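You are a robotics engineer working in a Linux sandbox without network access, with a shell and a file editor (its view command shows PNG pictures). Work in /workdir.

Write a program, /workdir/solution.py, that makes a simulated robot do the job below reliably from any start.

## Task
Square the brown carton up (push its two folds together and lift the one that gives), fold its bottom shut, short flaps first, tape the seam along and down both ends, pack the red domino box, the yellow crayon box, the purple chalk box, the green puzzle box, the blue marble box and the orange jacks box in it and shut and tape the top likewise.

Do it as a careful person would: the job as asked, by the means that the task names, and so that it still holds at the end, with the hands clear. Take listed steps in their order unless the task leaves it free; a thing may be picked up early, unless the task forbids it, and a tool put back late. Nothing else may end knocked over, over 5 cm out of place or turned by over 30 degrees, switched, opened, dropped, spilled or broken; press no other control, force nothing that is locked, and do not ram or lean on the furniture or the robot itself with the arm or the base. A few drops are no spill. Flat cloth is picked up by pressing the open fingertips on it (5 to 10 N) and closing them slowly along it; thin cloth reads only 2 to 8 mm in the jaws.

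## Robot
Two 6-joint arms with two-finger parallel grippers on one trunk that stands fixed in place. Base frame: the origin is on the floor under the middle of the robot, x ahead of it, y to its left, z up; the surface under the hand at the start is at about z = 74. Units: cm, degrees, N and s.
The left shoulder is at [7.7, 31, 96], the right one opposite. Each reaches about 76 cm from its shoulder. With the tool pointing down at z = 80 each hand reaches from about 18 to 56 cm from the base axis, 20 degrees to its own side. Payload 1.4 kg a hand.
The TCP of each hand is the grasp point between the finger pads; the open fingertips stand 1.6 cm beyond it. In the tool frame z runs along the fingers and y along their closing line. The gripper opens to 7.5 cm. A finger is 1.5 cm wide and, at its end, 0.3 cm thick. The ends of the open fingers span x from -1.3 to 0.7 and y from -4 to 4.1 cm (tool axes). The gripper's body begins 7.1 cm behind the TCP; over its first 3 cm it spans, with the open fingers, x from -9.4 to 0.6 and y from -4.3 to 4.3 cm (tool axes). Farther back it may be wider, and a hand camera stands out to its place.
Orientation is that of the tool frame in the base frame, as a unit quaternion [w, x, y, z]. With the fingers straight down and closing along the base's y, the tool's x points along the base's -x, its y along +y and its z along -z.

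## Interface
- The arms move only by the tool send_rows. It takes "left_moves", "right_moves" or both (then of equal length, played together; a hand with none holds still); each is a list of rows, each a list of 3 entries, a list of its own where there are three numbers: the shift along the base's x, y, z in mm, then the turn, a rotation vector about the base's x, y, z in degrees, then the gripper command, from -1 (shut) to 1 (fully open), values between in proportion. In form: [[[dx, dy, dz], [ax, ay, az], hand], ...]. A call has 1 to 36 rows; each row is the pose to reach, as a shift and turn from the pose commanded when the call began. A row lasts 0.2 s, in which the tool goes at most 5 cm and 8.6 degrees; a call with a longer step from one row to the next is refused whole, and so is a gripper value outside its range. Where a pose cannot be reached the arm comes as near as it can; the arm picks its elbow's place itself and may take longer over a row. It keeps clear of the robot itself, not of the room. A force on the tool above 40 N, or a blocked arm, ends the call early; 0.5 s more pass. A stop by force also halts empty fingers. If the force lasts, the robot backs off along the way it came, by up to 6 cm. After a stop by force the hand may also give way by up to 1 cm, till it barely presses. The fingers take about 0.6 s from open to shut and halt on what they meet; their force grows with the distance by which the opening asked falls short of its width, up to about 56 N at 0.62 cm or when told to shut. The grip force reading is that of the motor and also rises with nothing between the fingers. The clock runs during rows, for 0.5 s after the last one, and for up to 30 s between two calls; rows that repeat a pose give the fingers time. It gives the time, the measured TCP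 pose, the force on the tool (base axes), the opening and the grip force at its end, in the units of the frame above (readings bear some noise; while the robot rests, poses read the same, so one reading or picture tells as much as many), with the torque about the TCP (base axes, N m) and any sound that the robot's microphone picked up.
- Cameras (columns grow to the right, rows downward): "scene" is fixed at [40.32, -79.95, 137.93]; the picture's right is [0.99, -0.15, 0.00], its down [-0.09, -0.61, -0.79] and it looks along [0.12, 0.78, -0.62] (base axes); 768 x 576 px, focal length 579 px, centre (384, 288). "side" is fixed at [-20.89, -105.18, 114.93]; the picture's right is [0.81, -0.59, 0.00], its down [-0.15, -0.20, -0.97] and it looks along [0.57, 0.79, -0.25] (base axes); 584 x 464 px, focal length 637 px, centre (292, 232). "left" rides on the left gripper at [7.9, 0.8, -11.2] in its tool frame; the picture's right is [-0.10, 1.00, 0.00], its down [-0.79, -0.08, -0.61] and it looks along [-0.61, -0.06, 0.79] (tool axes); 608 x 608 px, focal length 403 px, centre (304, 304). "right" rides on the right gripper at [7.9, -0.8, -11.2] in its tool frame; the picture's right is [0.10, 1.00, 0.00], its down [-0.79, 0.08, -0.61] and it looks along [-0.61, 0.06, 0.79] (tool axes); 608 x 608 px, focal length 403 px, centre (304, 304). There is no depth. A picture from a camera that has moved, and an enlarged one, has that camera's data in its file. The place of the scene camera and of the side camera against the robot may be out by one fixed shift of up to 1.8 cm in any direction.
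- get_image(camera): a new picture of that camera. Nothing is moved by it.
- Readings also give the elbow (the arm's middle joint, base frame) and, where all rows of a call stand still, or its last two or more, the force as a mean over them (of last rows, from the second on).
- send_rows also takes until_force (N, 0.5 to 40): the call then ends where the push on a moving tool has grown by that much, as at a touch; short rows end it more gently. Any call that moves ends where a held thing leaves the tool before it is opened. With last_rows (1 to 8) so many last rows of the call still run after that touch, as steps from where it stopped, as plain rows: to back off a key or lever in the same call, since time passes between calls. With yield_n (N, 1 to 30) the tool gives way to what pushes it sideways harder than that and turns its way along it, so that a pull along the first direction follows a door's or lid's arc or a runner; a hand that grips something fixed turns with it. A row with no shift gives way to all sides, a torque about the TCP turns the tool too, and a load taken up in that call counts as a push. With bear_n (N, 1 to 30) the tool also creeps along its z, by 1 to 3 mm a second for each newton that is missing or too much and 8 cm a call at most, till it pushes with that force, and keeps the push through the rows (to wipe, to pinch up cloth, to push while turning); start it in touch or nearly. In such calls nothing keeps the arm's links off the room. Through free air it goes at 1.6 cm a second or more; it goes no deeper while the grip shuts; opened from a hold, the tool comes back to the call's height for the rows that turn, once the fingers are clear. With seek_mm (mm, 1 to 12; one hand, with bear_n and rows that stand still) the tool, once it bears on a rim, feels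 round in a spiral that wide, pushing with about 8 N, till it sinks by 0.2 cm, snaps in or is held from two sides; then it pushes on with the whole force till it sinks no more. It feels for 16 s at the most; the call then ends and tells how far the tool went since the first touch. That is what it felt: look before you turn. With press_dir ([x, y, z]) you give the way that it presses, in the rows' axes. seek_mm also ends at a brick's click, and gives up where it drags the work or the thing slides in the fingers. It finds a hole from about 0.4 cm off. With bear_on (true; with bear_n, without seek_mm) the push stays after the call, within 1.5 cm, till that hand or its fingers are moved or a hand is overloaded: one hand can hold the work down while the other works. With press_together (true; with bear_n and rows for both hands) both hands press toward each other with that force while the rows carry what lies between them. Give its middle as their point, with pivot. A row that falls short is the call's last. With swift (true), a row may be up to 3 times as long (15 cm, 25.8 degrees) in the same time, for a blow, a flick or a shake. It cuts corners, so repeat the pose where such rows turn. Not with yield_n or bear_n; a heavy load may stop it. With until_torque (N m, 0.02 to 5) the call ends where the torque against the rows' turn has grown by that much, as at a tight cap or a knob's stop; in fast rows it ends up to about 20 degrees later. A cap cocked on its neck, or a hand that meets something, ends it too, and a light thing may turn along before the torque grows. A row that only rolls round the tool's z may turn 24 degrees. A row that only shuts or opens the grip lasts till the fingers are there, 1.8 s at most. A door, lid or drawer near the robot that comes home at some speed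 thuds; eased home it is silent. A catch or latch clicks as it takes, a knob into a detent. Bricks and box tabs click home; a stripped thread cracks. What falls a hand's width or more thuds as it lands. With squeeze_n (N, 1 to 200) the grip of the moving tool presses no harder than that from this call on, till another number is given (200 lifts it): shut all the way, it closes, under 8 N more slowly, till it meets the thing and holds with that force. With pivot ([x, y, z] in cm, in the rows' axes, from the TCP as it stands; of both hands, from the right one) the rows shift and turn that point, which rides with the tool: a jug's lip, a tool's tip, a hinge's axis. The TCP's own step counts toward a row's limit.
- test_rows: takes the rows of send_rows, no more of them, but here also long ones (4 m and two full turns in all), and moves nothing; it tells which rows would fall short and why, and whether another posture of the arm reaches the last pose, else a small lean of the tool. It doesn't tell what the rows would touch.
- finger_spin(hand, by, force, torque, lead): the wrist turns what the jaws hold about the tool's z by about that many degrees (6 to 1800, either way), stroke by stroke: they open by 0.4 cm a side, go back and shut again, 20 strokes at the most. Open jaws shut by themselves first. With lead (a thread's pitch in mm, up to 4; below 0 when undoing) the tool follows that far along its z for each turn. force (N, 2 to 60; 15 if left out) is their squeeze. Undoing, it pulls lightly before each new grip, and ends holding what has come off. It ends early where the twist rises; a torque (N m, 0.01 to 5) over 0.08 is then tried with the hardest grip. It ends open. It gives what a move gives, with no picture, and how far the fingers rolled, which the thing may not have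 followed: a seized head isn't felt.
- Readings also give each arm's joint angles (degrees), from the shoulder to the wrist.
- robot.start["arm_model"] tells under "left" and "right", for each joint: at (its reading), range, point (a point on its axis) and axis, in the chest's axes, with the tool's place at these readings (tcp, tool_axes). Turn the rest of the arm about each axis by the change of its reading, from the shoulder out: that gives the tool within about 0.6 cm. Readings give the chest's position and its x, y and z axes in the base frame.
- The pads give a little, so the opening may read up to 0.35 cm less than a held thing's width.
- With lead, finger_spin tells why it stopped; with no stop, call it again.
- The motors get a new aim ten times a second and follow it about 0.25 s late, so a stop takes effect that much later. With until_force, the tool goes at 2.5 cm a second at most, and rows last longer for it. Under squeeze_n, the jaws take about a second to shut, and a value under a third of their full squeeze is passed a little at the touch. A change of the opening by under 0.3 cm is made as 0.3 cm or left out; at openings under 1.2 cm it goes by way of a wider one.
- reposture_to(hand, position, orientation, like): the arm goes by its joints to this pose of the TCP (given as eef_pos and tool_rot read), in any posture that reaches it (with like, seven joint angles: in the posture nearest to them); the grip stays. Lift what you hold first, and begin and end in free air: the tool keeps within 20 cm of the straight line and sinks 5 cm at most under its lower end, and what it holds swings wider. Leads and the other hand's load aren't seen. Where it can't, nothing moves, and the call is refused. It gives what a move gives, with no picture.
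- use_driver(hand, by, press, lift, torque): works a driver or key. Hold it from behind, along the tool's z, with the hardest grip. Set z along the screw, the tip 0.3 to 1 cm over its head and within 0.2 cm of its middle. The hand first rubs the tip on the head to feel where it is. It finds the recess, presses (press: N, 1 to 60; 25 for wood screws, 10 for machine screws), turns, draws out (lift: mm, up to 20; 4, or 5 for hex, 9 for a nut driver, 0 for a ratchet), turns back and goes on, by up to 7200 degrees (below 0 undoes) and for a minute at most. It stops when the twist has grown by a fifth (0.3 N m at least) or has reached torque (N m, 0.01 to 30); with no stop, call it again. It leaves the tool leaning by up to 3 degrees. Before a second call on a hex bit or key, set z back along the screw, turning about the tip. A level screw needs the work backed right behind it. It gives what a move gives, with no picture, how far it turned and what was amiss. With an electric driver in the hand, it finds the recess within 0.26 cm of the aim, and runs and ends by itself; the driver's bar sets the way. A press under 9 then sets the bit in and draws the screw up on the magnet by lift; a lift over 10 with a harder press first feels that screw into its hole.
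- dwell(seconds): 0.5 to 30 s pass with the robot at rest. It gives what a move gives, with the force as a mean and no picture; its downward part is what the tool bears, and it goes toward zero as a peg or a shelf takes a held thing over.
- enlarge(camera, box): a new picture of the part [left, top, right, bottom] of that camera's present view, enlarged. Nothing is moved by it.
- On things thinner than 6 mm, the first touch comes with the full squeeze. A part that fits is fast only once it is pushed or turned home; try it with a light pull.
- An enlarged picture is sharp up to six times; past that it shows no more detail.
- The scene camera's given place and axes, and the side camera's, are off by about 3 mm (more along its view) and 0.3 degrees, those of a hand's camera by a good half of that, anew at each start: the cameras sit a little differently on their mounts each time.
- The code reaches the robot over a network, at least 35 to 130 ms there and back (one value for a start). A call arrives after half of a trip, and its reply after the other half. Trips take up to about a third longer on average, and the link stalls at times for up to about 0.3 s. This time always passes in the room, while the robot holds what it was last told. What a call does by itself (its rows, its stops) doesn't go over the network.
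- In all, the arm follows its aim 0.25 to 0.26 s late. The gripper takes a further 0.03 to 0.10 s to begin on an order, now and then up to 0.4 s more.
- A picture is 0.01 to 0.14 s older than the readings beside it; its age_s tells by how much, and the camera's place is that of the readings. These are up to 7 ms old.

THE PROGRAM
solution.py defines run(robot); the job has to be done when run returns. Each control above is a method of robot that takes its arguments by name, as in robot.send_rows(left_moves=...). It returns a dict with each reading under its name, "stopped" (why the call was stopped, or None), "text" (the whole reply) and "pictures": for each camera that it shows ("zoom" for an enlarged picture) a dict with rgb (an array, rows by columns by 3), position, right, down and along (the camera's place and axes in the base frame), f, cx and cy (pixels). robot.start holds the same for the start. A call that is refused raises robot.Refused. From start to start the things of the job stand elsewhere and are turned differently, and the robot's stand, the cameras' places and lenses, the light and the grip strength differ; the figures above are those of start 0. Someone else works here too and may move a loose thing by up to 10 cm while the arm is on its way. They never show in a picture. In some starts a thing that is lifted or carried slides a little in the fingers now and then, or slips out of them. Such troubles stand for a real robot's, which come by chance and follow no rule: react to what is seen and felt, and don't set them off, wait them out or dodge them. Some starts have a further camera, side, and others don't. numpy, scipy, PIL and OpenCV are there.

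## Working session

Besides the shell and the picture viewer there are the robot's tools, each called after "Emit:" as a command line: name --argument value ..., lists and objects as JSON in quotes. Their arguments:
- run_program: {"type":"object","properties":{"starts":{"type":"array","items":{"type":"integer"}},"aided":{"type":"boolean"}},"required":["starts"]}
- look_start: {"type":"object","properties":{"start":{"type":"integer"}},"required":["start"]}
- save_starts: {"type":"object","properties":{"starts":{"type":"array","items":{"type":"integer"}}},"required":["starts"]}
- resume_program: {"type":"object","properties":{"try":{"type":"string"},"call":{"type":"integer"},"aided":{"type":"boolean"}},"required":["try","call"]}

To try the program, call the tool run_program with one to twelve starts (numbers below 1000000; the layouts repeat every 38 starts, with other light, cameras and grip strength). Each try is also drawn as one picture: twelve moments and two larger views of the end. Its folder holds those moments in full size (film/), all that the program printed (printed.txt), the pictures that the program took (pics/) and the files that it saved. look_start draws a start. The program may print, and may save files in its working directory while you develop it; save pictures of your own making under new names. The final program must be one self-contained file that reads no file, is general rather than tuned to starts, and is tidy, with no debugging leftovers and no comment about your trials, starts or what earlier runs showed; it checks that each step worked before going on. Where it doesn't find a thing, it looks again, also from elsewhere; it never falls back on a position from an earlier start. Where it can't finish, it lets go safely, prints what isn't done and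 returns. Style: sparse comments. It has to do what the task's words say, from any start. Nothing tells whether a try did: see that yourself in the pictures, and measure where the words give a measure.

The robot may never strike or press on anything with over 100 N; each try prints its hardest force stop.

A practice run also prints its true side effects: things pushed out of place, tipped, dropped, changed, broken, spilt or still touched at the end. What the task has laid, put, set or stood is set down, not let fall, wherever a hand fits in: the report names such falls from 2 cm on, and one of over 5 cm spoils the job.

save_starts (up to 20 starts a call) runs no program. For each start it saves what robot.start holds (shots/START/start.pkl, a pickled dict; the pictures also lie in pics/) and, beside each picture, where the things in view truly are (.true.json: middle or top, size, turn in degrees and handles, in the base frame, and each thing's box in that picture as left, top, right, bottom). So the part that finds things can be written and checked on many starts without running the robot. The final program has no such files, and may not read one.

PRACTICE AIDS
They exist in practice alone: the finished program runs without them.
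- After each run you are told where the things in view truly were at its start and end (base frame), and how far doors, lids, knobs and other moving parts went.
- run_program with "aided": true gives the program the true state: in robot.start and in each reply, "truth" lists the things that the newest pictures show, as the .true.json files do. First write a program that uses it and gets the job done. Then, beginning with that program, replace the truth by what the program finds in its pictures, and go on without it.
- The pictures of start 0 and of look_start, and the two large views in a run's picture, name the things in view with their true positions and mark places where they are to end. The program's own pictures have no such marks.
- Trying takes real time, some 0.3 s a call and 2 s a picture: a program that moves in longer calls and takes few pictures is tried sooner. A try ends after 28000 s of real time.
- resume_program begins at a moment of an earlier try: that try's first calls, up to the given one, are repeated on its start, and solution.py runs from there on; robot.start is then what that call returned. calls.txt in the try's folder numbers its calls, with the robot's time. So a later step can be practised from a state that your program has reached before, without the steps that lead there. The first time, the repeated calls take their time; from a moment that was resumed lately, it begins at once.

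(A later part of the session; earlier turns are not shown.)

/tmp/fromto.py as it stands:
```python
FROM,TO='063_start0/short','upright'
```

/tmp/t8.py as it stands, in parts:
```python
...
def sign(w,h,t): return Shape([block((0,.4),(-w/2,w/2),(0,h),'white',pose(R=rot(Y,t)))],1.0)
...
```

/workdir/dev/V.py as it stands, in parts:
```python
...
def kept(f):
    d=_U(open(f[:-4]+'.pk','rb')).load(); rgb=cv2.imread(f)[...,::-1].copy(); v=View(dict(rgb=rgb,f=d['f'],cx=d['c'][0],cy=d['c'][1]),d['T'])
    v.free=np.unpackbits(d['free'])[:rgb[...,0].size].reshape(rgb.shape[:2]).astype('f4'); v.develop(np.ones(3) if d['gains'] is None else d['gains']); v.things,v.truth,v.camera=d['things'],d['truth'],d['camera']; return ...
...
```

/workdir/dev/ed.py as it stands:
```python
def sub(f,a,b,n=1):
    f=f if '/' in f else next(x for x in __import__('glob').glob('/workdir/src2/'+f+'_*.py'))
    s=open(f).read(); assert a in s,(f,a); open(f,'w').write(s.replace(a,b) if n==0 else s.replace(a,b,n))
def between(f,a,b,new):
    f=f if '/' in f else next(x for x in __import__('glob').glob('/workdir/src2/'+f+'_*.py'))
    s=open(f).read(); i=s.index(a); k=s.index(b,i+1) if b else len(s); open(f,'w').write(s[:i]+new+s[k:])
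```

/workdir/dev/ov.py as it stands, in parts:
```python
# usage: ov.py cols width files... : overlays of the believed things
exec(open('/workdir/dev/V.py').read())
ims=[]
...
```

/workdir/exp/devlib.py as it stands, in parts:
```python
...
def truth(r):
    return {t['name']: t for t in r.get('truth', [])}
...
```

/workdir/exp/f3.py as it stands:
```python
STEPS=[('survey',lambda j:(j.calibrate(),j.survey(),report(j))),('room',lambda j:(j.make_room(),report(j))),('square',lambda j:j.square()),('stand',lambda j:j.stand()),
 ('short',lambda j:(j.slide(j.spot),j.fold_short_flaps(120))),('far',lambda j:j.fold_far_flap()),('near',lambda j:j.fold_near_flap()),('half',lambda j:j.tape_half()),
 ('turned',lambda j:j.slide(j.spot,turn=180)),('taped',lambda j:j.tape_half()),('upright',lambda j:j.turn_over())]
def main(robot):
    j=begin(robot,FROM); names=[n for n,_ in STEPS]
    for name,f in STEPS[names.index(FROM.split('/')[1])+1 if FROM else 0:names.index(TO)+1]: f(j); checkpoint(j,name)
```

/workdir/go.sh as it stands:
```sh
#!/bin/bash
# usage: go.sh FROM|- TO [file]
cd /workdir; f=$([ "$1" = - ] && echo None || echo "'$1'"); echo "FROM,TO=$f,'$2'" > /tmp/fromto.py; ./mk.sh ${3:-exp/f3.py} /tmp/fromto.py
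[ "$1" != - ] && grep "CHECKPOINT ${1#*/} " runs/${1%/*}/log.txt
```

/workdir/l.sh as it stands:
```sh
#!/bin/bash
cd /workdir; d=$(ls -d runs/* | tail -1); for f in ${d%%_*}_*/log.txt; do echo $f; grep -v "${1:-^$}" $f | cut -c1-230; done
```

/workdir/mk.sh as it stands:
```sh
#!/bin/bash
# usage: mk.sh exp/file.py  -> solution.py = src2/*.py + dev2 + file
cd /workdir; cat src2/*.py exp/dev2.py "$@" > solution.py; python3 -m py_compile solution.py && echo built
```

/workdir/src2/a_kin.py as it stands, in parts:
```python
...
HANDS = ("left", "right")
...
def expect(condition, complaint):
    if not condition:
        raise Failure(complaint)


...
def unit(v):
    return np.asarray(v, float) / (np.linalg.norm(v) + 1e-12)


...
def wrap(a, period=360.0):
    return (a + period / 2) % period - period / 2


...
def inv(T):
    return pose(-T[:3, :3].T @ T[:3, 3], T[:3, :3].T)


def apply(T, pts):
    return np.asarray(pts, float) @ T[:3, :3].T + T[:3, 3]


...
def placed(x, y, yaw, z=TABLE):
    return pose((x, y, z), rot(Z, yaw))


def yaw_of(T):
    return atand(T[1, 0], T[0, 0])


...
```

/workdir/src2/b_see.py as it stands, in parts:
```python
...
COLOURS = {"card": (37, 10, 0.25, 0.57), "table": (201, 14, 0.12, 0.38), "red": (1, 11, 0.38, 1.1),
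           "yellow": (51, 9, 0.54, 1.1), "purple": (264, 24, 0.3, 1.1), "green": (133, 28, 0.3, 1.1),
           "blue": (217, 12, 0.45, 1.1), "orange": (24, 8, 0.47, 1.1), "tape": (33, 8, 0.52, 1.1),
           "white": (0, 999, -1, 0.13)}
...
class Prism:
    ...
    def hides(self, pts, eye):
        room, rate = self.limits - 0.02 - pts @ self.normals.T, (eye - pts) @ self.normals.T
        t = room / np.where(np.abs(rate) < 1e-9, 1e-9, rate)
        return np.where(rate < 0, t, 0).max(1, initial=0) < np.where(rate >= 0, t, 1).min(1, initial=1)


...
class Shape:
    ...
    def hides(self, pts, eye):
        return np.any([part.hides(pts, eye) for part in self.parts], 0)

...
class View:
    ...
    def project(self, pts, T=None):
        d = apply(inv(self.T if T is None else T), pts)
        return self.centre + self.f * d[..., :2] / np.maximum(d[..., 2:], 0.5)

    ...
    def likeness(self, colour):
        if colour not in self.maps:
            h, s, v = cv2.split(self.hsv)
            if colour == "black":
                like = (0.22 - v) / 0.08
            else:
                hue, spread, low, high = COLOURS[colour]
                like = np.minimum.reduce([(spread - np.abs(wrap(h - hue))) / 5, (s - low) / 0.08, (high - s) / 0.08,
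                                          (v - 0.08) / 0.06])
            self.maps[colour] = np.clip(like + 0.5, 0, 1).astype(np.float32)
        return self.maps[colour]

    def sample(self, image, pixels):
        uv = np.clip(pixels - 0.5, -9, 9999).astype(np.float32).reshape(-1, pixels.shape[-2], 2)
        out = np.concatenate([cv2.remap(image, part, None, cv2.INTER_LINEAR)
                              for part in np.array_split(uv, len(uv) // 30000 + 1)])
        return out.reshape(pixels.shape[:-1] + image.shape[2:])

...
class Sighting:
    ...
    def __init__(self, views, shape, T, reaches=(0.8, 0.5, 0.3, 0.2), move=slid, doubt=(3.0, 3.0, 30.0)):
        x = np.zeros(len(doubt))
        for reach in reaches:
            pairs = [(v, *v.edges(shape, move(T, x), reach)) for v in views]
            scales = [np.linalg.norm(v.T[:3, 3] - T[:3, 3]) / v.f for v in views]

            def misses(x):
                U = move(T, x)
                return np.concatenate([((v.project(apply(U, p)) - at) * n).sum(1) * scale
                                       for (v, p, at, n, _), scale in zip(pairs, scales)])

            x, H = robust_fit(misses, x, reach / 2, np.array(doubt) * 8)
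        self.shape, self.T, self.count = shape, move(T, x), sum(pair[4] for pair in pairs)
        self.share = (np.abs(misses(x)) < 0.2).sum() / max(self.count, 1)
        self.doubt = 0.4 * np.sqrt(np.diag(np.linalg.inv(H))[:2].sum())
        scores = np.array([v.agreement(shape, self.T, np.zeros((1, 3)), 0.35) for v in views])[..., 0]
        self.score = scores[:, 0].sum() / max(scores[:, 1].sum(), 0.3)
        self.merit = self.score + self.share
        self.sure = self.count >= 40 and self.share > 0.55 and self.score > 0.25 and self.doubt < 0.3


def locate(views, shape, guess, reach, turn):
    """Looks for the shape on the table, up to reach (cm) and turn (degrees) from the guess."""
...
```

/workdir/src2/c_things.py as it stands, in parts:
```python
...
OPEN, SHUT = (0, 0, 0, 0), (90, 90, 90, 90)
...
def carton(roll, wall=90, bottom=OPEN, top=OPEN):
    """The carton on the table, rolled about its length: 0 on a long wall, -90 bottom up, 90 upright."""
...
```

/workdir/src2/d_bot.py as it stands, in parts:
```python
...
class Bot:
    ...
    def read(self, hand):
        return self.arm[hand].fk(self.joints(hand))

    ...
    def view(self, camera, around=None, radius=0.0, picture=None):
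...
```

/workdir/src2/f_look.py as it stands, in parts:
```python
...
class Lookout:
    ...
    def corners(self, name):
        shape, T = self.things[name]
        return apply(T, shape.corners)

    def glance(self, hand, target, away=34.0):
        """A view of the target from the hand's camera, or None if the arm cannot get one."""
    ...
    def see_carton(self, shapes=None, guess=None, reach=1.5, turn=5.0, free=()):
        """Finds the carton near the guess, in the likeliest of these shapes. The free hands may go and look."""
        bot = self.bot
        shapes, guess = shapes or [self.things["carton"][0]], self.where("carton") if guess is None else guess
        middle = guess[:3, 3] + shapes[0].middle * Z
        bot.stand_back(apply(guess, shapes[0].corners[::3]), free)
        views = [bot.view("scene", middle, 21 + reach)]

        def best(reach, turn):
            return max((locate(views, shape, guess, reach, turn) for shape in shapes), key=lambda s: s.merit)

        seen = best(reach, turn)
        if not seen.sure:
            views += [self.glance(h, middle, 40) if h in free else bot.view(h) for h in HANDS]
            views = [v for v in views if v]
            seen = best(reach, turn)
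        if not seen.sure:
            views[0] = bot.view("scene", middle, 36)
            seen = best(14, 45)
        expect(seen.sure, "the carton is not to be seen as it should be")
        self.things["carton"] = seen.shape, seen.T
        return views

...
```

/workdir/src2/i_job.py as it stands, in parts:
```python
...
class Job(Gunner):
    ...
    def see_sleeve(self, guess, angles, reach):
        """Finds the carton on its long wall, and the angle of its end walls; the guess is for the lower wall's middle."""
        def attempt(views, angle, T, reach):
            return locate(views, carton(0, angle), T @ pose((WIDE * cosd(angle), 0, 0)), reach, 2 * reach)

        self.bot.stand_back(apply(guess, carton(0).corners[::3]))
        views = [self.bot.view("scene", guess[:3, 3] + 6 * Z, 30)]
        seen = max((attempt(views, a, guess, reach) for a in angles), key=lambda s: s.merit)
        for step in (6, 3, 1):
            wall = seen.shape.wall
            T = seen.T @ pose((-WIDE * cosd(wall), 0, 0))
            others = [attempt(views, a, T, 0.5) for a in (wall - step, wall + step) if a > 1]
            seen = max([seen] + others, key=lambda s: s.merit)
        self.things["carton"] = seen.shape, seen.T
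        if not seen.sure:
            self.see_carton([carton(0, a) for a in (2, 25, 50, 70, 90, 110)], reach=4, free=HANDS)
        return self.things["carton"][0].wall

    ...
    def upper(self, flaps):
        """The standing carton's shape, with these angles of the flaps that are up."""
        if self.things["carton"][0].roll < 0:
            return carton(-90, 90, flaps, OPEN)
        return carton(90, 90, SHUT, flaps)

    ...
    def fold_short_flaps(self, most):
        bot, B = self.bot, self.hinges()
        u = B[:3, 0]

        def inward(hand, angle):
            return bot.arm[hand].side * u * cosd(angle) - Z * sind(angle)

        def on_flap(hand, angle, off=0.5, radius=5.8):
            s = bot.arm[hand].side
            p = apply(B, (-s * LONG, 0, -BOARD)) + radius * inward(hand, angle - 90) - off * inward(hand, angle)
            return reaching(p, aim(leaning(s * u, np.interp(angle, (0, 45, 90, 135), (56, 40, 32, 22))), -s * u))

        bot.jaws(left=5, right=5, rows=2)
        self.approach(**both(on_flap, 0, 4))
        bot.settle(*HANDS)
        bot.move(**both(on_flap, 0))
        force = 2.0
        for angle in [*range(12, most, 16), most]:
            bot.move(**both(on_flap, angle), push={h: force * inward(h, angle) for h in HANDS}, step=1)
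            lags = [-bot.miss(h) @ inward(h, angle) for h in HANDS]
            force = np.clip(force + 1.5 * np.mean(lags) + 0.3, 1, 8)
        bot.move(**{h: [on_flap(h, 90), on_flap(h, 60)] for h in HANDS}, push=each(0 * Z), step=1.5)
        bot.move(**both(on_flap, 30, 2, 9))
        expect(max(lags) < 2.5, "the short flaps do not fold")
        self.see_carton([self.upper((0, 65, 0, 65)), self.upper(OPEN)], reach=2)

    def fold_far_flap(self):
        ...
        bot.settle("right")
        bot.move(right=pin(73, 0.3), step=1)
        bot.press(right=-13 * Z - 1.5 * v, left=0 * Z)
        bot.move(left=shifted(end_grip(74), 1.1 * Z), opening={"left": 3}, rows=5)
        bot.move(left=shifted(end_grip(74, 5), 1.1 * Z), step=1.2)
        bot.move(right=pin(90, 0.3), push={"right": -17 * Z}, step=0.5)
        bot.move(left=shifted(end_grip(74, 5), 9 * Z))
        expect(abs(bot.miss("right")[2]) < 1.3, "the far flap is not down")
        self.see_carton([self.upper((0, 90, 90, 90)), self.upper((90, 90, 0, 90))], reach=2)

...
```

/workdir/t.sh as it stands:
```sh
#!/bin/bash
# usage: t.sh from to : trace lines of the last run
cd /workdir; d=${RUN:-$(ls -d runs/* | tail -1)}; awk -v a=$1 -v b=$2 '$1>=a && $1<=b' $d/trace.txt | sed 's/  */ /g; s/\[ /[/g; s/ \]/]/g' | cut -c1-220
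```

View /workdir/pics/a.png

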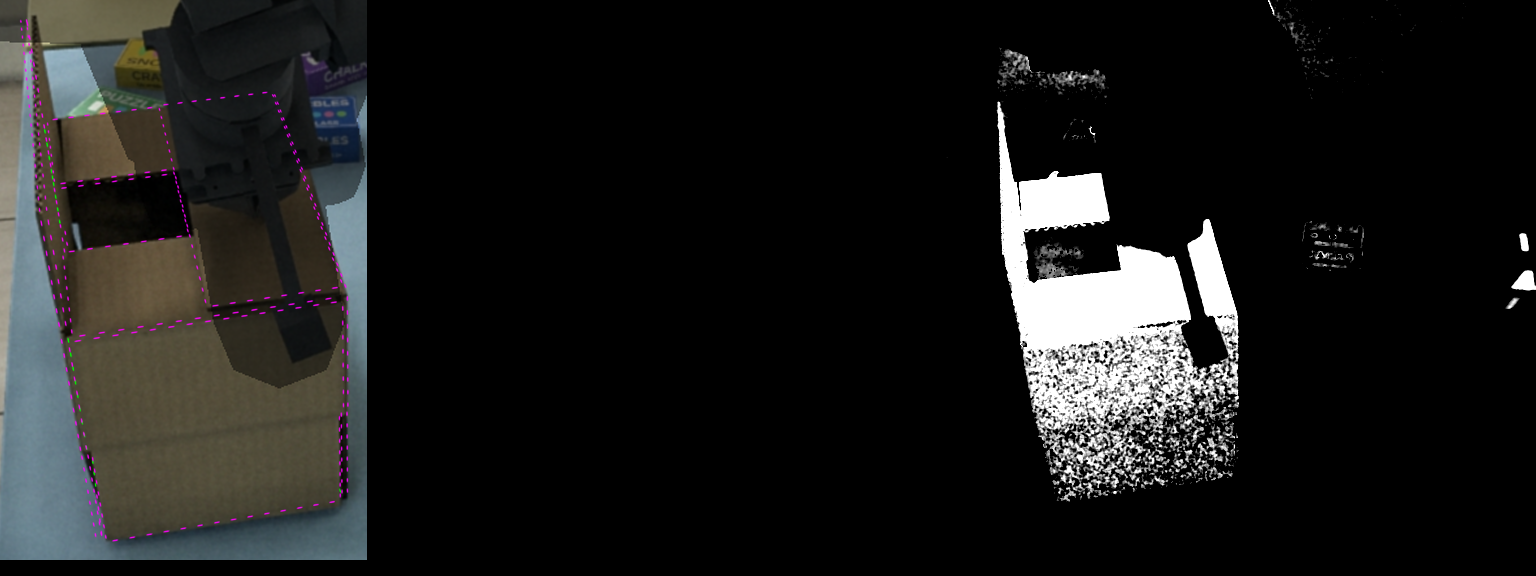

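```bash
cd /workdir; cat > /tmp/r.py <<'E'
exec(open('/workdir/dev/V.py').read())
for f in sorted(glob.glob('/workdir/runs/05[4-9]*/s*see_carton*.png')+glob.glob('/workdir/runs/06*/s*see_carton*.png')):
    v=kept(f); sh,T=v.things['carton']
    if sh.wall<50: continue
    eye=apply(inv(T),v.T[:3,3]); out=[]
    for part in sh.parts:
        c=part.corners.mean(0); ext=[(part.corners@n).ptp() if hasattr(np.ndarray,'ptp') and 0 else np.ptp(part.corners@n) for n in part.normals]; k=int(np.argmin(ext)); n=part.normals[k]*np.sign((eye-c)@part.normals[k])
        pts=c+.5*(part.corners-c)*np.random.rand(20,1,1); pts=pts.reshape(-1,3); pts=pts+np.outer(.2-(pts-c)@n,n)
        if unit(eye-c)@n<.25: continue
        pts=pts[~sh.hides(pts,eye)]
        if len(pts)<30: continue
        px=v.project(apply(T,pts)); px=px[v.sample(v.free,px)>.99]
        if len(px)>30: h=np.median(v.sample(v.hsv,px),0); out.append(f'{h[0]:.0f}/{h[1]:.2f}/{h[2]:.2f}'.replace('0.','.'))
    if out: print(f[14:30],v.camera[0],*out[:7])
v=kept(glob.glob('/workdir/runs/064*/s055*.png')[0])
for p in ((600,100),(700,60),(300,400),(100,450),(740,330)): print(p,v.hsv[p[1],p[0]])
E
python3 /tmp/r.py
```

```text
054_start8/s035_ l 36/.40/.55 36/.40/.42 35/.41/.43
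054_start8/s036_ r 48/.27/.40 48/.27/.40 38/.37/.68
054_start8/s037_ s 54/.24/.30 53/.25/.30 57/.23/.31 36/.41/.51 35/.41/.53 36/.40/.51
054_start8/s038_ l 36/.39/.53 36/.41/.54 35/.40/.57 36/.40/.56 35/.43/.50 35/.42/.52 35/.41/.50
054_start8/s039_ r 37/.35/.39 37/.38/.60 37/.39/.58 38/.38/.62 37/.37/.59
054_start8/s040_ s 54/.25/.31 51/.26/.31 54/.24/.32 36/.41/.52 35/.40/.50 35/.40/.52
055_start8/s035_ l 35/.40/.55 36/.41/.41 36/.41/.43
055_start8/s036_ r 47/.26/.38 48/.27/.39 37/.37/.66
055_start8/s044_ s 54/.23/.28 49/.26/.30 55/.23/.29 36/.41/.49 35/.41/.51 36/.40/.48
055_start8/s045_ l 37/.35/.35 35/.41/.53 35/.40/.57 36/.40/.55 35/.42/.52 35/.42/.52 36/.41/.52
055_start8/s046_ r 38/.34/.40 37/.38/.62 37/.39/.60 38/.38/.63 38/.36/.62
055_start8/s047_ s 54/.24/.29 49/.26/.30 56/.23/.29 36/.41/.50 36/.40/.50 36/.40/.50
056_start8/s034_ s 48/.29/.31
056_start8/s035_ s 199/.30/.37 199/.29/.31 197/.27/.49 35/.40/.49 35/.41/.49 36/.40/.50
056_start8/s036_ l 35/.41/.49 36/.41/.49 35/.40/.51 199/.26/.61 36/.43/.45 35/.42/.44
056_start8/s037_ r 39/.33/.33 37/.38/.57 37/.39/.53 38/.37/.57 37/.39/.54
056_start8/s038_ s 199/.31/.35 200/.29/.31 198/.28/.49 36/.40/.50 36/.40/.48 35/.40/.51
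057_start8/s034_ s 48/.29/.31
057_start8/s045_ s 58/.21/.26 54/.22/.27 60/.21/.27 35/.40/.49 36/.40/.51 36/.40/.50
057_start8/s046_ l 35/.40/.54 36/.40/.55 36/.40/.57 36/.39/.58 35/.42/.54 35/.42/.50
057_start8/s047_ r 39/.32/.33 37/.39/.54 36/.39/.53 42/.27/.55 37/.38/.34
057_start8/s048_ s 57/.22/.27 54/.22/.26 62/.21/.26 36/.40/.50 36/.40/.50 36/.40/.50
058_start8/s034_ s 48/.29/.31
059_start0/s040_ l 37/.40/.42 37/.38/.49 37/.39/.52
059_start0/s041_ r 48/.27/.38 48/.28/.41
059_start0/s042_ s 199/.31/.26 200/.27/.59 197/.28/.41 36/.40/.50 36/.40/.50 37/.39/.50
059_start0/s043_ l 200/.25/.73 37/.39/.67 199/.26/.78 199/.24/.80 36/.41/.57 36/.41/.67
059_start0/s044_ r 38/.37/.35 199/.27/.61 37/.39/.64 37/.40/.63 38/.38/.63 39/.40/.25
059_start0/s045_ s 200/.33/.26 201/.27/.59 197/.28/.42 36/.40/.51 37/.40/.50 36/.40/.50
062_start0/s039_ s 47/.29/.33 47/.30/.32 48/.28/.33 36/.40/.51 36/.40/.50 36/.40/.51
062_start0/s045_ s 50/.28/.33 49/.27/.32 190/.21/.35 44/.32/.31 45/.31/.29 72/.24/.35
063_start0/s047_ l 36/.41/.54 36/.41/.52
063_start0/s048_ r 45/.30/.29 45/.30/.26
063_start0/s049_ s 44/.31/.32 48/.28/.31
063_start0/s050_ l 38/.42/.32 45/.11/.72 40/.30/.39 35/.42/.51
063_start0/s051_ r 39/.43/.27 39/.37/.37 41/.30/.36 344/.39/.55
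064_start0/s052_ s 45/.31/.33 38/.38/.39 49/.28/.31
064_start0/s053_ l 38/.43/.28 36/.41/.42
064_start0/s054_ r 37/.41/.30 38/.39/.33 52/.17/.64
064_start0/s055_ s 46/.30/.31 37/.38/.34 48/.28/.29
(600, 100) [58.19  0.11  0.71]
(700, 60) [93.7   0.05  0.73]
(300, 400) [202.05   0.26   0.51]
(100, 450) [204.24   0.07   0.2 ]
(740, 330) [186.67   0.07   0.71]
```

```bash
cd /workdir; cat > /tmp/e.py <<'E'
exec(open('/workdir/dev/ed.py').read())
sub('b','''            if colour == "black":
                like = (0.22 - v) / 0.08
            else:
                hue, spread, low, high = COLOURS[colour]
                like = np.minimum.reduce([(spread - np.abs(wrap(h - hue))) / 5, (s - low) / 0.08, (high - s) / 0.08,
                                          (v - 0.08) / 0.06])
''','''
            def within(hue, spread, low, high, brightest=2.0):
                return np.minimum.reduce([(spread - np.abs(wrap(h - hue))) / 5, (s - low) / 0.08, (high - s) / 0.08,
                                          (v - 0.08) / 0.06, (brightest - v) / 0.08])

            like = (0.22 - v) / 0.08 if colour == "black" else within(*COLOURS[colour])
            if colour == "card":
                like = np.maximum(like, within(*SHADED_CARD))
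''')
sub('b','CELLS = ','SHADED_CARD = (53, 16, 0.14, 0.4, 0.48)\nCELLS = ')
E
python3 /tmp/e.py; cat > /tmp/r.py <<'E'
exec(open('/workdir/dev/V.py').read())
def go(run,ns,sh,alt=()):
    vs=[kept(glob.glob(f'/workdir/runs/{run}*/s{n:03d}*.png')[0]) for n in ns]; G=vs[0].things['carton'][1]; t=vs[0].truth.get('brown carton inside top') or {}
    if run=='062' and ns[0]==45: G=placed(43,-13,-90)
    print(run,ns,t.get('centre'),t.get('yaw'))
    for sel in [[i] for i in range(len(vs))]+[[0,1],[0,1,2]][:len(vs)-1]:
        s=locate([vs[i] for i in sel],sh,G,2,5); print('  ',sel,s.T[:2,3],round(yaw_of(s.T),1),s.count,f'{s.share:.2f} {s.score:.2f} {s.doubt:.2f}',[f'{(a:=locate([vs[i] for i in sel],x,G,2,5)).share:.2f} {a.score:.2f}' for x in alt])
go('064',(52,53,54),carton(-90,90,(0,90,90,90),OPEN),[carton(-90),carton(-90,90,SHUT),carton(-90,90,(90,90,0,90))])
go('063',(49,50,51),carton(-90,90,(0,65,0,65),OPEN),[carton(-90),carton(0)])
go('063',(46,47,48),carton(-90),[carton(-90,90,SHUT),carton(0)])
go('062',(45,),carton(-90),[carton(-90,90,SHUT),carton(0),carton(-90,80)])
go('062',(39,),carton(0),[carton(-90),carton(0,80)])
E
python3 /tmp/r.py
```

```text
064 (52, 53, 54) None None
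   [0] [ 41.33 -11.21] -84.7 258 0.63 0.24 0.15 ['0.57 0.20', '0.67 0.48', '0.64 0.48']
   [1] [ 42.47 -10.93] -87.2 159 0.75 0.40 0.08 ['0.32 0.04', '0.54 0.25', '0.23 -0.17']
   [2] [ 41.65 -12.7 ] -87.8 125 0.57 0.46 0.08 ['0.35 -0.19', '0.52 0.60', '0.29 0.10']
   [0, 1] [ 41.97 -11.37] -88.2 403 0.57 0.31 0.08 ['0.46 0.07', '0.40 0.13', '0.43 0.12']
   [0, 1, 2] [ 41.88 -11.37] -87.8 532 0.54 0.36 0.06 ['0.45 0.02', '0.39 0.17', '0.39 0.04']
063 (49, 50, 51) None None
   [0] [ 43.7  -12.53] -90.3 195 0.78 0.47 0.20 ['0.76 0.47', '0.34 -0.23']
   [1] [ 43.13 -12.7 ] -91.6 159 0.48 0.31 0.08 ['0.57 0.58', '0.26 -0.23']
   [2] [ 43.83 -12.51] -93.9 171 0.46 0.37 0.09 ['0.38 0.56', '0.48 0.20']
   [0, 1] [ 43.34 -12.4 ] -88.1 367 0.70 0.37 0.05 ['0.66 0.48', '0.31 -0.24']
   [0, 1, 2] [ 43.23 -12.57] -87.5 531 0.54 0.37 0.06 ['0.59 0.52', '0.18 -0.39']
063 (46, 47, 48) None None
   [0] [ 43.19 -12.76] -89.2 104 0.62 0.30 0.54 ['0.72 0.43', '0.17 -0.60']
   [1] [ 40.   -10.12] -112.9 111 0.74 0.75 0.10 ['0.16 -0.09', '0.10 -0.36']
   [2] [ 42.82 -12.97] -87.3 79 0.86 0.90 0.62 ['0.15 -0.08', '0.13 -0.36']
   [0, 1] [ 43.21 -12.8 ] -89.4 178 0.71 0.64 0.08 ['0.30 0.01', '0.11 -0.48']
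   [0, 1, 2] [ 43.18 -12.83] -89.6 255 0.69 0.73 0.07 ['0.21 -0.04', '0.10 -0.45']
062 (45,) None None
   [0] [ 43.13 -12.81] -89.5 321 0.89 0.54 0.10 ['0.47 0.21', '0.19 -0.40', '0.77 0.42']
062 (39,) None None
   [0] [ 44.27 -13.33] -91.2 219 0.95 0.72 0.08 ['0.23 -0.35', '0.68 0.45']
```

```bash
cd /workdir; cat > /tmp/e.py <<'E'
exec(open('/workdir/dev/ed.py').read())
sub('b','''        self.sure = self.count >= 40 and self.share > 0.55 and self.score > 0.25 and self.doubt < 0.3
''','''        self.fair = self.count >= 40 and self.share > 0.45 and self.score > 0.2 and self.doubt < 0.3
        self.sure = self.fair and self.share > 0.55 and self.score > 0.25
''')
between('f','''        seen = best(reach, turn)
        if not seen.sure:
            views +=''','''        self.things["carton"] = seen.shape, seen.T
        return views''','''        seen = best(reach, turn)
        if not seen.sure or seen.share < 0.8 or seen.doubt > 0.15:
            idle = [h for h in HANDS if not np.any(bot.arm[h].push)]
            views += filter(None, (self.glance(h, middle, 40) if h in free else bot.view(h) for h in idle))
            seen = best(reach, turn)
        if not seen.fair:
            views[0] = bot.view("scene", middle, 36)
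            seen = best(14, 45)
        expect(seen.fair, "the carton is not to be seen as it should be")
''')
sub('i','self.see_carton([self.upper((0, 65, 0, 65)), self.upper(OPEN)], reach=2)','self.see_carton([self.upper((0, 65, 0, 65))], reach=2)')
sub('i','self.see_carton([self.upper((0, 90, 90, 90)), self.upper((90, 90, 0, 90))], reach=2)','''far_shut = (0, 90, 90, 90) if self.things["carton"][0].roll < 0 else (90, 90, 0, 90)
        self.see_carton([self.upper(far_shut)], reach=2.5)''')
E
python3 /tmp/e.py; python3 - <<'E'
exec(open('/workdir/dev/V.py').read())
for sh in (carton(90,90,SHUT,(90,90,0,90)),carton(-90,90,(0,90,90,90),OPEN)):
    c=sh.corners; print(c[c[:,2]>c[:,2].max()-.5].mean(0),c[:,2].max())
E
./go.sh 063_start0/short upright
```

```text
[ 0.   -7.67 16.94] 16.93500000002439
[ 0.   -7.68 24.38] 24.38000000000055
built
CHECKPOINT short call 238 t 361.3 real 51
```

Emit:
resume_program --try "063_start0" --call 238 --aided true

```text
start 0: the program ran to its end; ended at 551 s after 123 calls; force stops 0; side effects: none; picture: runs/065_start0/film.png
truly, at the start (base frame, cm): brown carton middle [49.4, -17.4, 74.2], turned -98.0 degrees; red domino box middle [37.5, 9.6, 75.7], turned -49.0 degrees; brown carton inside top [45.4, -16.8, 81.8], turned -98.0 degrees; yellow crayon box middle [51.6, 4.5, 75.1], turned -126.0 degrees; purple chalk box middle [56.7, 30.0, 75.3], turned 27.0 degrees; green puzzle box middle [37.5, 21.0, 75.8], turned -34.0 degrees; blue marble box middle [53.7, 18.2, 75.8], turned -5.0 degrees; orange jacks box middle [64.0, 5.9, 75.5], turned -16.0 degrees; brown carton left bottom flap middle [41.9, -12.7, 74.8], turned to 0.0 degrees (shut 90.0, open 0.0); brown carton front bottom flap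 middle [41.1, -16.2, 74.2], turned to 0.0 degrees (shut 90.0, open 0.0); brown carton left wall middle [49.9, -13.9, 74.8], turned to 2.0 degrees (shut 90.0, open 0.0); brown carton back bottom flap middle [38.9, -31.0, 75.1], turned to 0.0 degrees (shut 90.0, open 0.0); brown carton right bottom flap middle [38.8, -34.5, 74.4], turned to -0.0 degrees (shut 90.0, open 0.0); brown carton back wall middle [47.2, -32.2, 75.1], turned to 178.0 degrees (shut 90.0, open 0.0); brown carton left top flap middle [57.8, -15.0, 74.8], turned to 0.0 degrees (shut 90.0, open 0.0); pink gift tray middle [50.0, 62.8, 76.5], turned -90.0 degrees
truly, at the end (base frame, cm): brown carton middle [35.1, -13.6, 86.1], turned -89.0 degrees; red domino box middle [37.5, 9.6, 75.7], turned -49.0 degrees; brown carton inside top [42.8, -13.4, 90.1], turned -89.0 degrees; yellow crayon box middle [42.1, 32.0, 75.1], turned 162.0 degrees; purple chalk box middle [56.7, 30.0, 75.3], turned 27.0 degrees; green puzzle box middle [37.5, 21.0, 75.8], turned -34.0 degrees; blue marble box middle [53.7, 18.1, 75.8], turned -5.0 degrees; orange jacks box middle [64.0, 5.9, 75.5], turned -16.0 degrees; brown carton right wall middle [43.1, -24.9, 86.1], turned to 87.5 degrees (shut 90.0, open 0.0); brown carton left wall middle [42.6, -2.5, 86.1], turned to 87.5 degrees (shut 90.0, open 0.0); brown carton right bottom flap middle [43.1, -21.1, 90.4], turned to 88.8 degrees (shut 90.0, open 0.0); brown carton left bottom flap middle [42.5, -6.4, 90.4], turned to 88.8 degrees (shut 90.0, open 0.0); brown carton right top flap middle [43.0, -24.9, 78.2], turned to -0.0 degrees (shut 90.0, open 0.0); brown carton left top flap middle [42.6, -2.5, 78.2], turned to -0.0 degrees (shut 90.0, open 0.0); brown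 carton back bottom flap middle [47.4, -13.9, 93.0], turned to 53.0 degrees (shut 90.0, open 0.0); brown carton front bottom flap middle [38.2, -13.5, 93.0], turned to 53.1 degrees (shut 90.0, open 0.0)
truly, parts that move: brown carton left bottom flap turns from 90 (shut) to 0 (open) degrees: 0 at the start, 0 to 90 on the way, 88.8 at the end; brown carton front bottom flap turns from 90 (shut) to 0 (open) degrees: 0 at the start, -2 to 90.3 on the way, 53.1 at the end; brown carton left wall turns from 90 (shut) to 0 (open) degrees: 2 at the start, 2 to 90 on the way, 87.5 at the end; brown carton back bottom flap turns from 90 (shut) to 0 (open) degrees: 0 at the start, 0 to 90.3 on the way, 53 at the end; brown carton right bottom flap turns from 90 (shut) to 0 (open) degrees: -0 at the start, -0 to 92.5 on the way, 88.8 at the end; brown carton back wall turns from 90 (shut) to 0 (open) degrees: 178 at the start, 90 to 178 on the way, 92.5 at the end; brown carton left top flap turns from 90 (shut) to 0 (open) degrees: 0 at the start, 0 to 0 on the way, -0 at the end; brown carton right wall turns from 90 (shut) to 0 (open) degrees: 88.2 at the start, 87.4 to 90 on the way, 87.5 at the end
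```

```bash
cd /workdir; ./l.sh
```

```text
runs/065_start0/log.txt
  see main:2080>fold_far_flap:1869 (43.3,-12.4,-88)->(42.5,-12.9,-88) r-90 w90 n415 sh0.59 sc0.28 v2 | [34.8, -13.5, 86.1] yaw -88.0 tilt 90 wall 89.7 bbf=90 lbf=90 rbf=90
CHECKPOINT far call 269 t 412.6 real 53
  see main:2080>fold_near_flap:1896 (42.5,-12.9,-88)->(42.4,-13.2,-88) r-90 w90 n287 sh0.86 sc0.53 v1 | [34.7, -13.4, 86.1] yaw -88.0 tilt 90 wall 87.4 bbf=90 fbf=90 lbf=90 rbf=90
CHECKPOINT near call 286 t 439.5 real 79
  see main:2080>tape_half:1921 (42.4,-13.2,-88)->(42.8,-13.1,-89) r-90 w90 n820 sh0.50 sc0.26 v3 | [35.1, -13.6, 86.1] yaw -89.0 tilt 90 wall 87.5 bbf=53 fbf=53 ftf=4 lbf=89 rbf=89
CHECKPOINT half call 351 t 537.2 real 197
  !! FAIL approach:1347>see_carton:1058 the carton is not to be seen as it should be
ABORT Failure('the carton is not to be seen as it should be') [('main', 2080), ('<lambda>', 2077), ('slide', 1461), ('<genexpr>', 1461), ('clamp', 1429), ('approach', 1347), ('_seen', 2022), ('see_carton', 1058), ('expect', 41)]
  TRUE abort [35.1, -13.6, 86.1] yaw -89.0 tilt 90 wall 87.5 bbf=53 fbf=53 lbf=89 rbf=89
```

```bash
cd /workdir; ./t.sh 270 351 | sed 's/main:2080>//; s/ w[0-9.]*//g' | cut -c1-170; ls runs/065*/ | grep png | tr '\n' ' '
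```

```text
270 fold_near_flap:1882>jaws:751 l [43.7 0.7 101.5] e[-0.1 0.1 -0.] r0 r [46.9 -14.3 91.1] e[1.5 -0.5 0.2] r3 p[-0. -0. -17.]
271 fold_near_flap:1883>travel:805 l [33.2 -10.3 101.4] e[0.2 -0.1 -0.2] r1 r [46.9 -14.3 91.1] e[1.5 -0.5 0.2] r3 p[-0. -0. -17.]
272 fold_near_flap:1884>settle:744 l [32.9 -10.3 101.3] e[-0.1 -0.1 -0.2] r0 r [46.9 -14.3 91.1] e[1.5 -0.5 0.2] r3 p[-0. -0. -17.]
273 fold_near_flap:1884>settle:744 l [33. -10.3 101.4] e[0. -0. -0.1] r0 r [46.9 -14.3 91.1] e[1.5 -0.5 0.2] r3 p[-0. -0. -17.]
274 fold_near_flap:1885 l [32.9 -10.1 96.6] e[-0.1 0.1 0.1] r0 r [46.9 -14.3 91.1] e[1.5 -0.5 0.2] r3 p[-0. -0. -17.]
275 fold_near_flap:1889 l [34.8 -10. 96.9] e[0.3 0.2 0.3] r1 p[1. 0. 0.] r [46.7 -14.3 90.9] e[1.3 -0.5 -0.1] r3 p[-1. -0. -19.]
276 fold_near_flap:1889 l [35.5 -9.9 96.8] e[0.1 0.2 0.3] r1 p[3. 0. -0.] r [46.7 -14.3 90.9] e[1.3 -0.5 -0.1] r3 p[-3. -0. -19.]
277 fold_near_flap:1889 l [36.2 -9.8 96.7] e[-0.1 0.3 0.3] r1 p[4. 0. -2.] r [46.7 -14.3 90.9] e[1.3 -0.5 -0.1] r3 p[-4. -0. -19.]
278 fold_near_flap:1889 l [37.4 -9.8 96.3] e[-0.1 0.3 0.5] r1 p[5. 0. -3.] r [46.9 -14.3 90.9] e[1.5 -0.5 -0.] r3 p[-5. -0. -19.]
279 fold_near_flap:1889 l [39.4 -9.7 95.] e[0.7 0.3 -0.1] r2 p[5. 0. -5.] r [46.9 -14.3 91.] e[1.5 -0.5 0.1] r3 p[-5. -0. -19.]
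280 fold_near_flap:1889 l [40.5 -9.7 93.4] e[0.7 0.3 -0.5] r2 p[4. 0. -7.] r [46.9 -14.3 91.] e[1.5 -0.5 0.] r3 p[-4. -0. -19.]
281 fold_near_flap:1889 l [41. -9.7 91.9] e[0.5 0.3 -0.7] r2 p[2. 0. -8.] r [46.9 -14.3 90.9] e[1.5 -0.5 -0.1] r3 p[-2. -0. -19.]
282 fold_near_flap:1889 l [40.9 -9.8 91.6] e[0.1 0.2 0.6] r1 p[0. 0. -10.] r [47.1 -14.3 91.] e[1.7 -0.5 0.1] r3 p[-0. -0. -19.]
283 fold_near_flap:1893 l [42.5 -10. 91.7] e[-0.1 0.3 0.3] r0 p[-0. -0. -24.] r [47.3 -14.1 91.4] e[1.9 -0.2 0.4] r3 p[-0. -0. -3.]
284 fold_near_flap:1894 l [42.2 -9.9 90.7] e[-0.4 0.4 -0.7] r2 p[-0. -0. -24.] r [45.6 -16.6 94.6] e[0.1 0.2 -1.3] r2
285 stand_back:832>travel:805 l [42.2 -9.9 90.7] e[-0.4 0.4 -0.7] r2 p[-0. -0. -24.] r [24.3 -24.3 100.3] e[0.9 0.3 -0.3] r3
287 take:1165>jaws:751 l [42.2 -9.9 90.7] e[-0.4 0.4 -0.7] r2 p[-0. -0. -24.] r [24.2 -24.3 100.2] e[0.9 0.2 -0.4] r2
288 take:1167>travel:805 l [42.2 -9.9 90.7] e[-0.4 0.4 -0.7] r2 p[-0. -0. -24.] r [43.7 -62.5 82.3] e[-0.4 0.5 -0.3] r1
289 take:1168>settle:744 l [42.2 -9.9 90.7] e[-0.4 0.4 -0.7] r2 p[-0. -0. -24.] r [44. -62.8 80.9] e[-0.1 0.3 -1.8] r1
292 pick_gun:1534>take:1177 l [42.2 -9.9 90.7] e[-0.4 0.4 -0.7] r2 p[-0. -0. -24.] r [44.4 -63. 77.6] e[0.1 0. -1.1] r0
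293 take:1178>settle:744 l [42.2 -9.9 90.7] e[-0.4 0.4 -0.7] r2 p[-0. -0. -24.] r [44.3 -63.1 77.6] e[-0. -0.2 -1.1] r0
294 take:1178>settle:744 l [42.2 -9.9 90.7] e[-0.4 0.4 -0.7] r2 p[-0. -0. -24.] r [44.2 -63.1 77.6] e[-0.1 -0.1 -1.1] r0
295 take:1178>settle:744 l [42.2 -9.9 90.7] e[-0.4 0.4 -0.7] r2 p[-0. -0. -24.] r [44.2 -63. 77.6] e[-0.1 0. -1.1] r0
296 pick_gun:1534>take:1179 l [42.2 -9.9 90.7] e[-0.4 0.4 -0.7] r2 p[-0. -0. -24.] r [44.8 -62.8 75.1] e[0.1 -0.1 0.3] r1
297 take:1180>settle:744 l [42.2 -9.9 90.7] e[-0.4 0.4 -0.7] r2 p[-0. -0. -24.] r [44.8 -62.8 75.] e[0.1 -0. 0.2] r0
298 take:1182>jaws:751 l [42.2 -9.9 90.7] e[-0.4 0.4 -0.7] r2 p[-0. -0. -24.] r [44.7 -62.6 74.7] e[-0. 0.1 -0.] r0
299 pick_gun:1534>take:1187 l [42.2 -9.9 90.7] e[-0.4 0.4 -0.7] r2 p[-0. -0. -24.] r [44.7 -62.4 77.] e[-0. 0.3 -1.2] r1
302 strip:1570>travel:805 l [42.2 -9.9 90.7] e[-0.4 0.4 -0.7] r2 p[-0. -0. -24.] r [43.5 -30.6 84.6] e[0.6 0.1 -0.1] r1
305 strip:1572>go:1564 l [42.2 -9.9 90.7] e[-0.4 0.4 -0.7] r2 p[-0. -0. -24.] r [43.6 -28.5 84.5] e[0.7 -0.3 -0.1] r1
306 strip:1573>settle:744 l [42.2 -9.9 90.7] e[-0.4 0.4 -0.7] r2 p[-0. -0. -24.] r [43.5 -28.5 84.9] e[0.7 -0.3 0.3] r1
307 strip:1573>settle:744 l [42.2 -9.9 90.7] e[-0.4 0.4 -0.7] r2 p[-0. -0. -24.] r [43.3 -28. 85.] e[0.5 0.2 0.3] r1
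308 strip:1573>settle:744 l [42.2 -9.9 90.7] e[-0.4 0.4 -0.7] r2 p[-0. -0. -24.] r [43.4 -28.1 84.9] e[0.5 0.1 0.3] r1
309 strip:1575>go:1564 l [42.2 -9.9 90.7] e[-0.4 0.4 -0.7] r2 p[-0. -0. -24.] r [43.4 -25.6 85.2] e[0.7 0.1 0.6] r1 p[-0. 1. 0.]
310 strip:1576>go:1564 l [42.2 -9.9 90.7] e[-0.4 0.4 -0.7] r2 p[-0. -0. -24.] r [43.3 -25.5 85.3] e[0.9 0.1 0.7] r2 p[-0. 3. 0.]
311 strip:1578>go:1564 l [42.2 -9.9 90.7] e[-0.4 0.4 -0.7] r2 p[-0. -0. -24.] r [43. -25.4 85.6] e[1. 0.2 0.9] r2 p[-0. 5. 1.]
312 strip:1578>go:1564 l [42.2 -9.9 90.7] e[-0.4 0.4 -0.7] r2 p[-0. -0. -24.] r [42.4 -25.3 86.2] e[0.6 0.1 -0.3] r2 p[-0. 5. 1.]
313 strip:1578>go:1564 l [42.2 -9.9 90.7] e[-0.4 0.4 -0.7] r2 p[-0. -0. -24.] r [42.1 -25.3 87.6] e[0.1 0. -0.6] r1 p[-0. 5. 1.]
314 strip:1578>go:1564 l [42.2 -9.9 90.7] e[-0.4 0.4 -0.7] r2 p[-0. -0. -24.] r [42.4 -25.3 89.3] e[0. 0. -0.5] r1 p[-0. 5. 1.]
315 strip:1581>go:1564 l [42.2 -9.9 90.7] e[-0.4 0.4 -0.7] r2 p[-0. -0. -24.] r [42.4 -25.3 90.1] e[-0.2 -0.2 -1.] r1 p[-0. 4. 0.]
316 strip:1582>go:1564 l [42.2 -9.9 90.7] e[-0.3 0.4 -0.7] r2 p[-0. -0. -24.] r [42.7 -24. 92.1] e[-0.1 0.5 -0.3] r1 p[-0. 1. 0.]
317 strip:1583>go:1564 l [42.2 -9.9 90.7] e[-0.3 0.4 -0.7] r2 p[-0. -0. -24.] r [42.9 -23.7 92.2] e[0.1 -0.2 -0.1] r1
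318 strip:1584>go:1564 l [42.2 -9.9 90.7] e[-0.3 0.4 -0.7] r2 p[-0. -0. -24.] r [42.7 -23.7 92.] e[0.1 -0.2 -0.1] r1 p[-0. 1. -6.]
319 strip:1588>go:1564 l [42.2 -9.9 90.7] e[-0.3 0.4 -0.7] r2 p[-0. -0. -24.] r [41.6 -19.7 92.] e[-0.9 0.9 -0.] r2 p[-0. 2. -7.]
320 strip:1588>go:1564 l [42.3 -9.9 90.7] e[-0.3 0.4 -0.7] r2 p[-0. -0. -24.] r [41.5 -16.8 91.9] e[-1.6 1.8 -0.] r3 p[-0. 2. -7.]
321 strip:1588>go:1564 l [42.3 -9.9 90.7] e[-0.3 0.4 -0.7] r2 p[-0. -0. -24.] r [42.2 -15. 91.9] e[-1.5 2.1 -0.] r4 p[-0. 2. -7.]
322 strip:1587>hold_down:1903 l [42.4 -10.1 92.2] e[-0.2 0.2 -1.2] r2 r [42.2 -15. 91.9] e[-1.4 2.1 -0.] r4 p[-0. 2. -7.]
323 strip:1587>hold_down:1907 l [42.1 -4.9 93.2] e[-0. 0.2 -0.4] r0 r [42.2 -15. 91.9] e[-1.4 2.1 -0.] r4 p[-0. 2. -7.]
324 strip:1587>hold_down:1908 l [41.2 -4.1 90.7] e[-1. 0.9 -0.6] r3 p[-0. -0. -12.] r [42.4 -15. 91.9] e[-1.2 2.1 -0.] r4 p[-0. 2. -7.]
325 strip:1588>go:1564 l [41.2 -4.1 90.7] e[-1. 0.9 -0.7] r3 p[-0. -0. -12.] r [42.2 -13.8 91.9] e[-1.5 1.3 -0.] r3 p[-0. 2. -7.]
326 strip:1588>go:1564 l [41.2 -4.1 90.7] e[-0.9 0.9 -0.7] r3 p[-0. -0. -12.] r [42.3 -11.8 91.9] e[-1.5 1.4 -0.] r3 p[-0. 2. -7.]
327 strip:1588>go:1564 l [41.2 -4.1 90.7] e[-0.9 1. -0.6] r3 p[-0. -0. -12.] r [42.3 -9.8 91.9] e[-1.4 1.4 0.] r3 p[-0. 2. -7.]
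328 strip:1589>go:1564 l [41.3 -4.1 90.7] e[-0.9 1. -0.7] r3 p[-0. -0. -12.] r [43.2 -9.2 92.3] e[-0.5 0.5 0.4] r1
329 strip:1590>go:1564 l [41.3 -4.1 90.7] e[-0.9 0.9 -0.6] r3 p[-0. -0. -12.] r [43.6 -9.5 95.] e[-0.1 0.2 -0.9] r1
330 strip:1593>go:1564 l [41.3 -4.1 90.7] e[-0.9 0.9 -0.6] r3 p[-0. -0. -12.] r [44. -20.6 100.4] e[0. 0.5 -0.2] r2
331 strip:1593>go:1564 l [41.3 -4.1 90.7] e[-0.8 0.9 -0.6] r3 p[-0. -0. -12.] r [43.7 -28.2 100.1] e[-0.5 0.9 -0.5] r1
332 strip:1593>go:1564 l [41.3 -4.1 90.7] e[-0.8 0.9 -0.6] r3 p[-0. -0. -12.] r [44.2 -36.3 100.3] e[-0.3 0.8 -0.3] r1
333 tape_half:1917 l [42.2 -4.8 95.2] e[0.1 0.2 -0.2] r0
336 put:1213>travel:805 r [62.4 -53.9 81.2] e[0. 0.3 -0.5] r1
337 put:1214>release:1198 r [62.5 -54.2 78.7] e[0.1 0.1 0.] r1
338 put:1214>release:1200 r [62.5 -54.3 77.5] e[0.2 -0. 0.3] r1
339 put:1214>release:1202 r [62.4 -54.4 77.2] e[0. -0.1 0.] r1 p[-0. -0. -1.]
340 put:1214>release:1203 r [62.4 -54.3 77.3] e[0.1 -0.1 0.1] r1
341 release:1204>jaws:751 r [62.8 -55. 77.4] e[0.4 -0.7 0.2] r2
342 tape_half:1919>put:1215 r [43.7 -62.7 79.9] e[-0.3 0.4 -2.2] r1
346 glance:1002>travel:805 l [32. -0.7 105.3] e[0. 0. -0.2] r0
349 glance:1002>travel:805 r [28.2 -19.4 105.2] e[0.7 0.3 -0.2] r2
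film.png s052_see_carton_scene.png s053_see_carton_left.png s054_see_carton_scene.png s055_take_right.png s056_feel_grip_right.png s057_feel_grip_right.png s058_feel_grip_right.png s059_see_gun_right.png s060_see_carton_scene.png s061_see_carton_left.png s062_see_carton_right.png s063_see_carton_scene.png s064_see_carton_left.png s065_see_carton_right.png s066_see_carton_scene.png s067_abort_snap.png 
```

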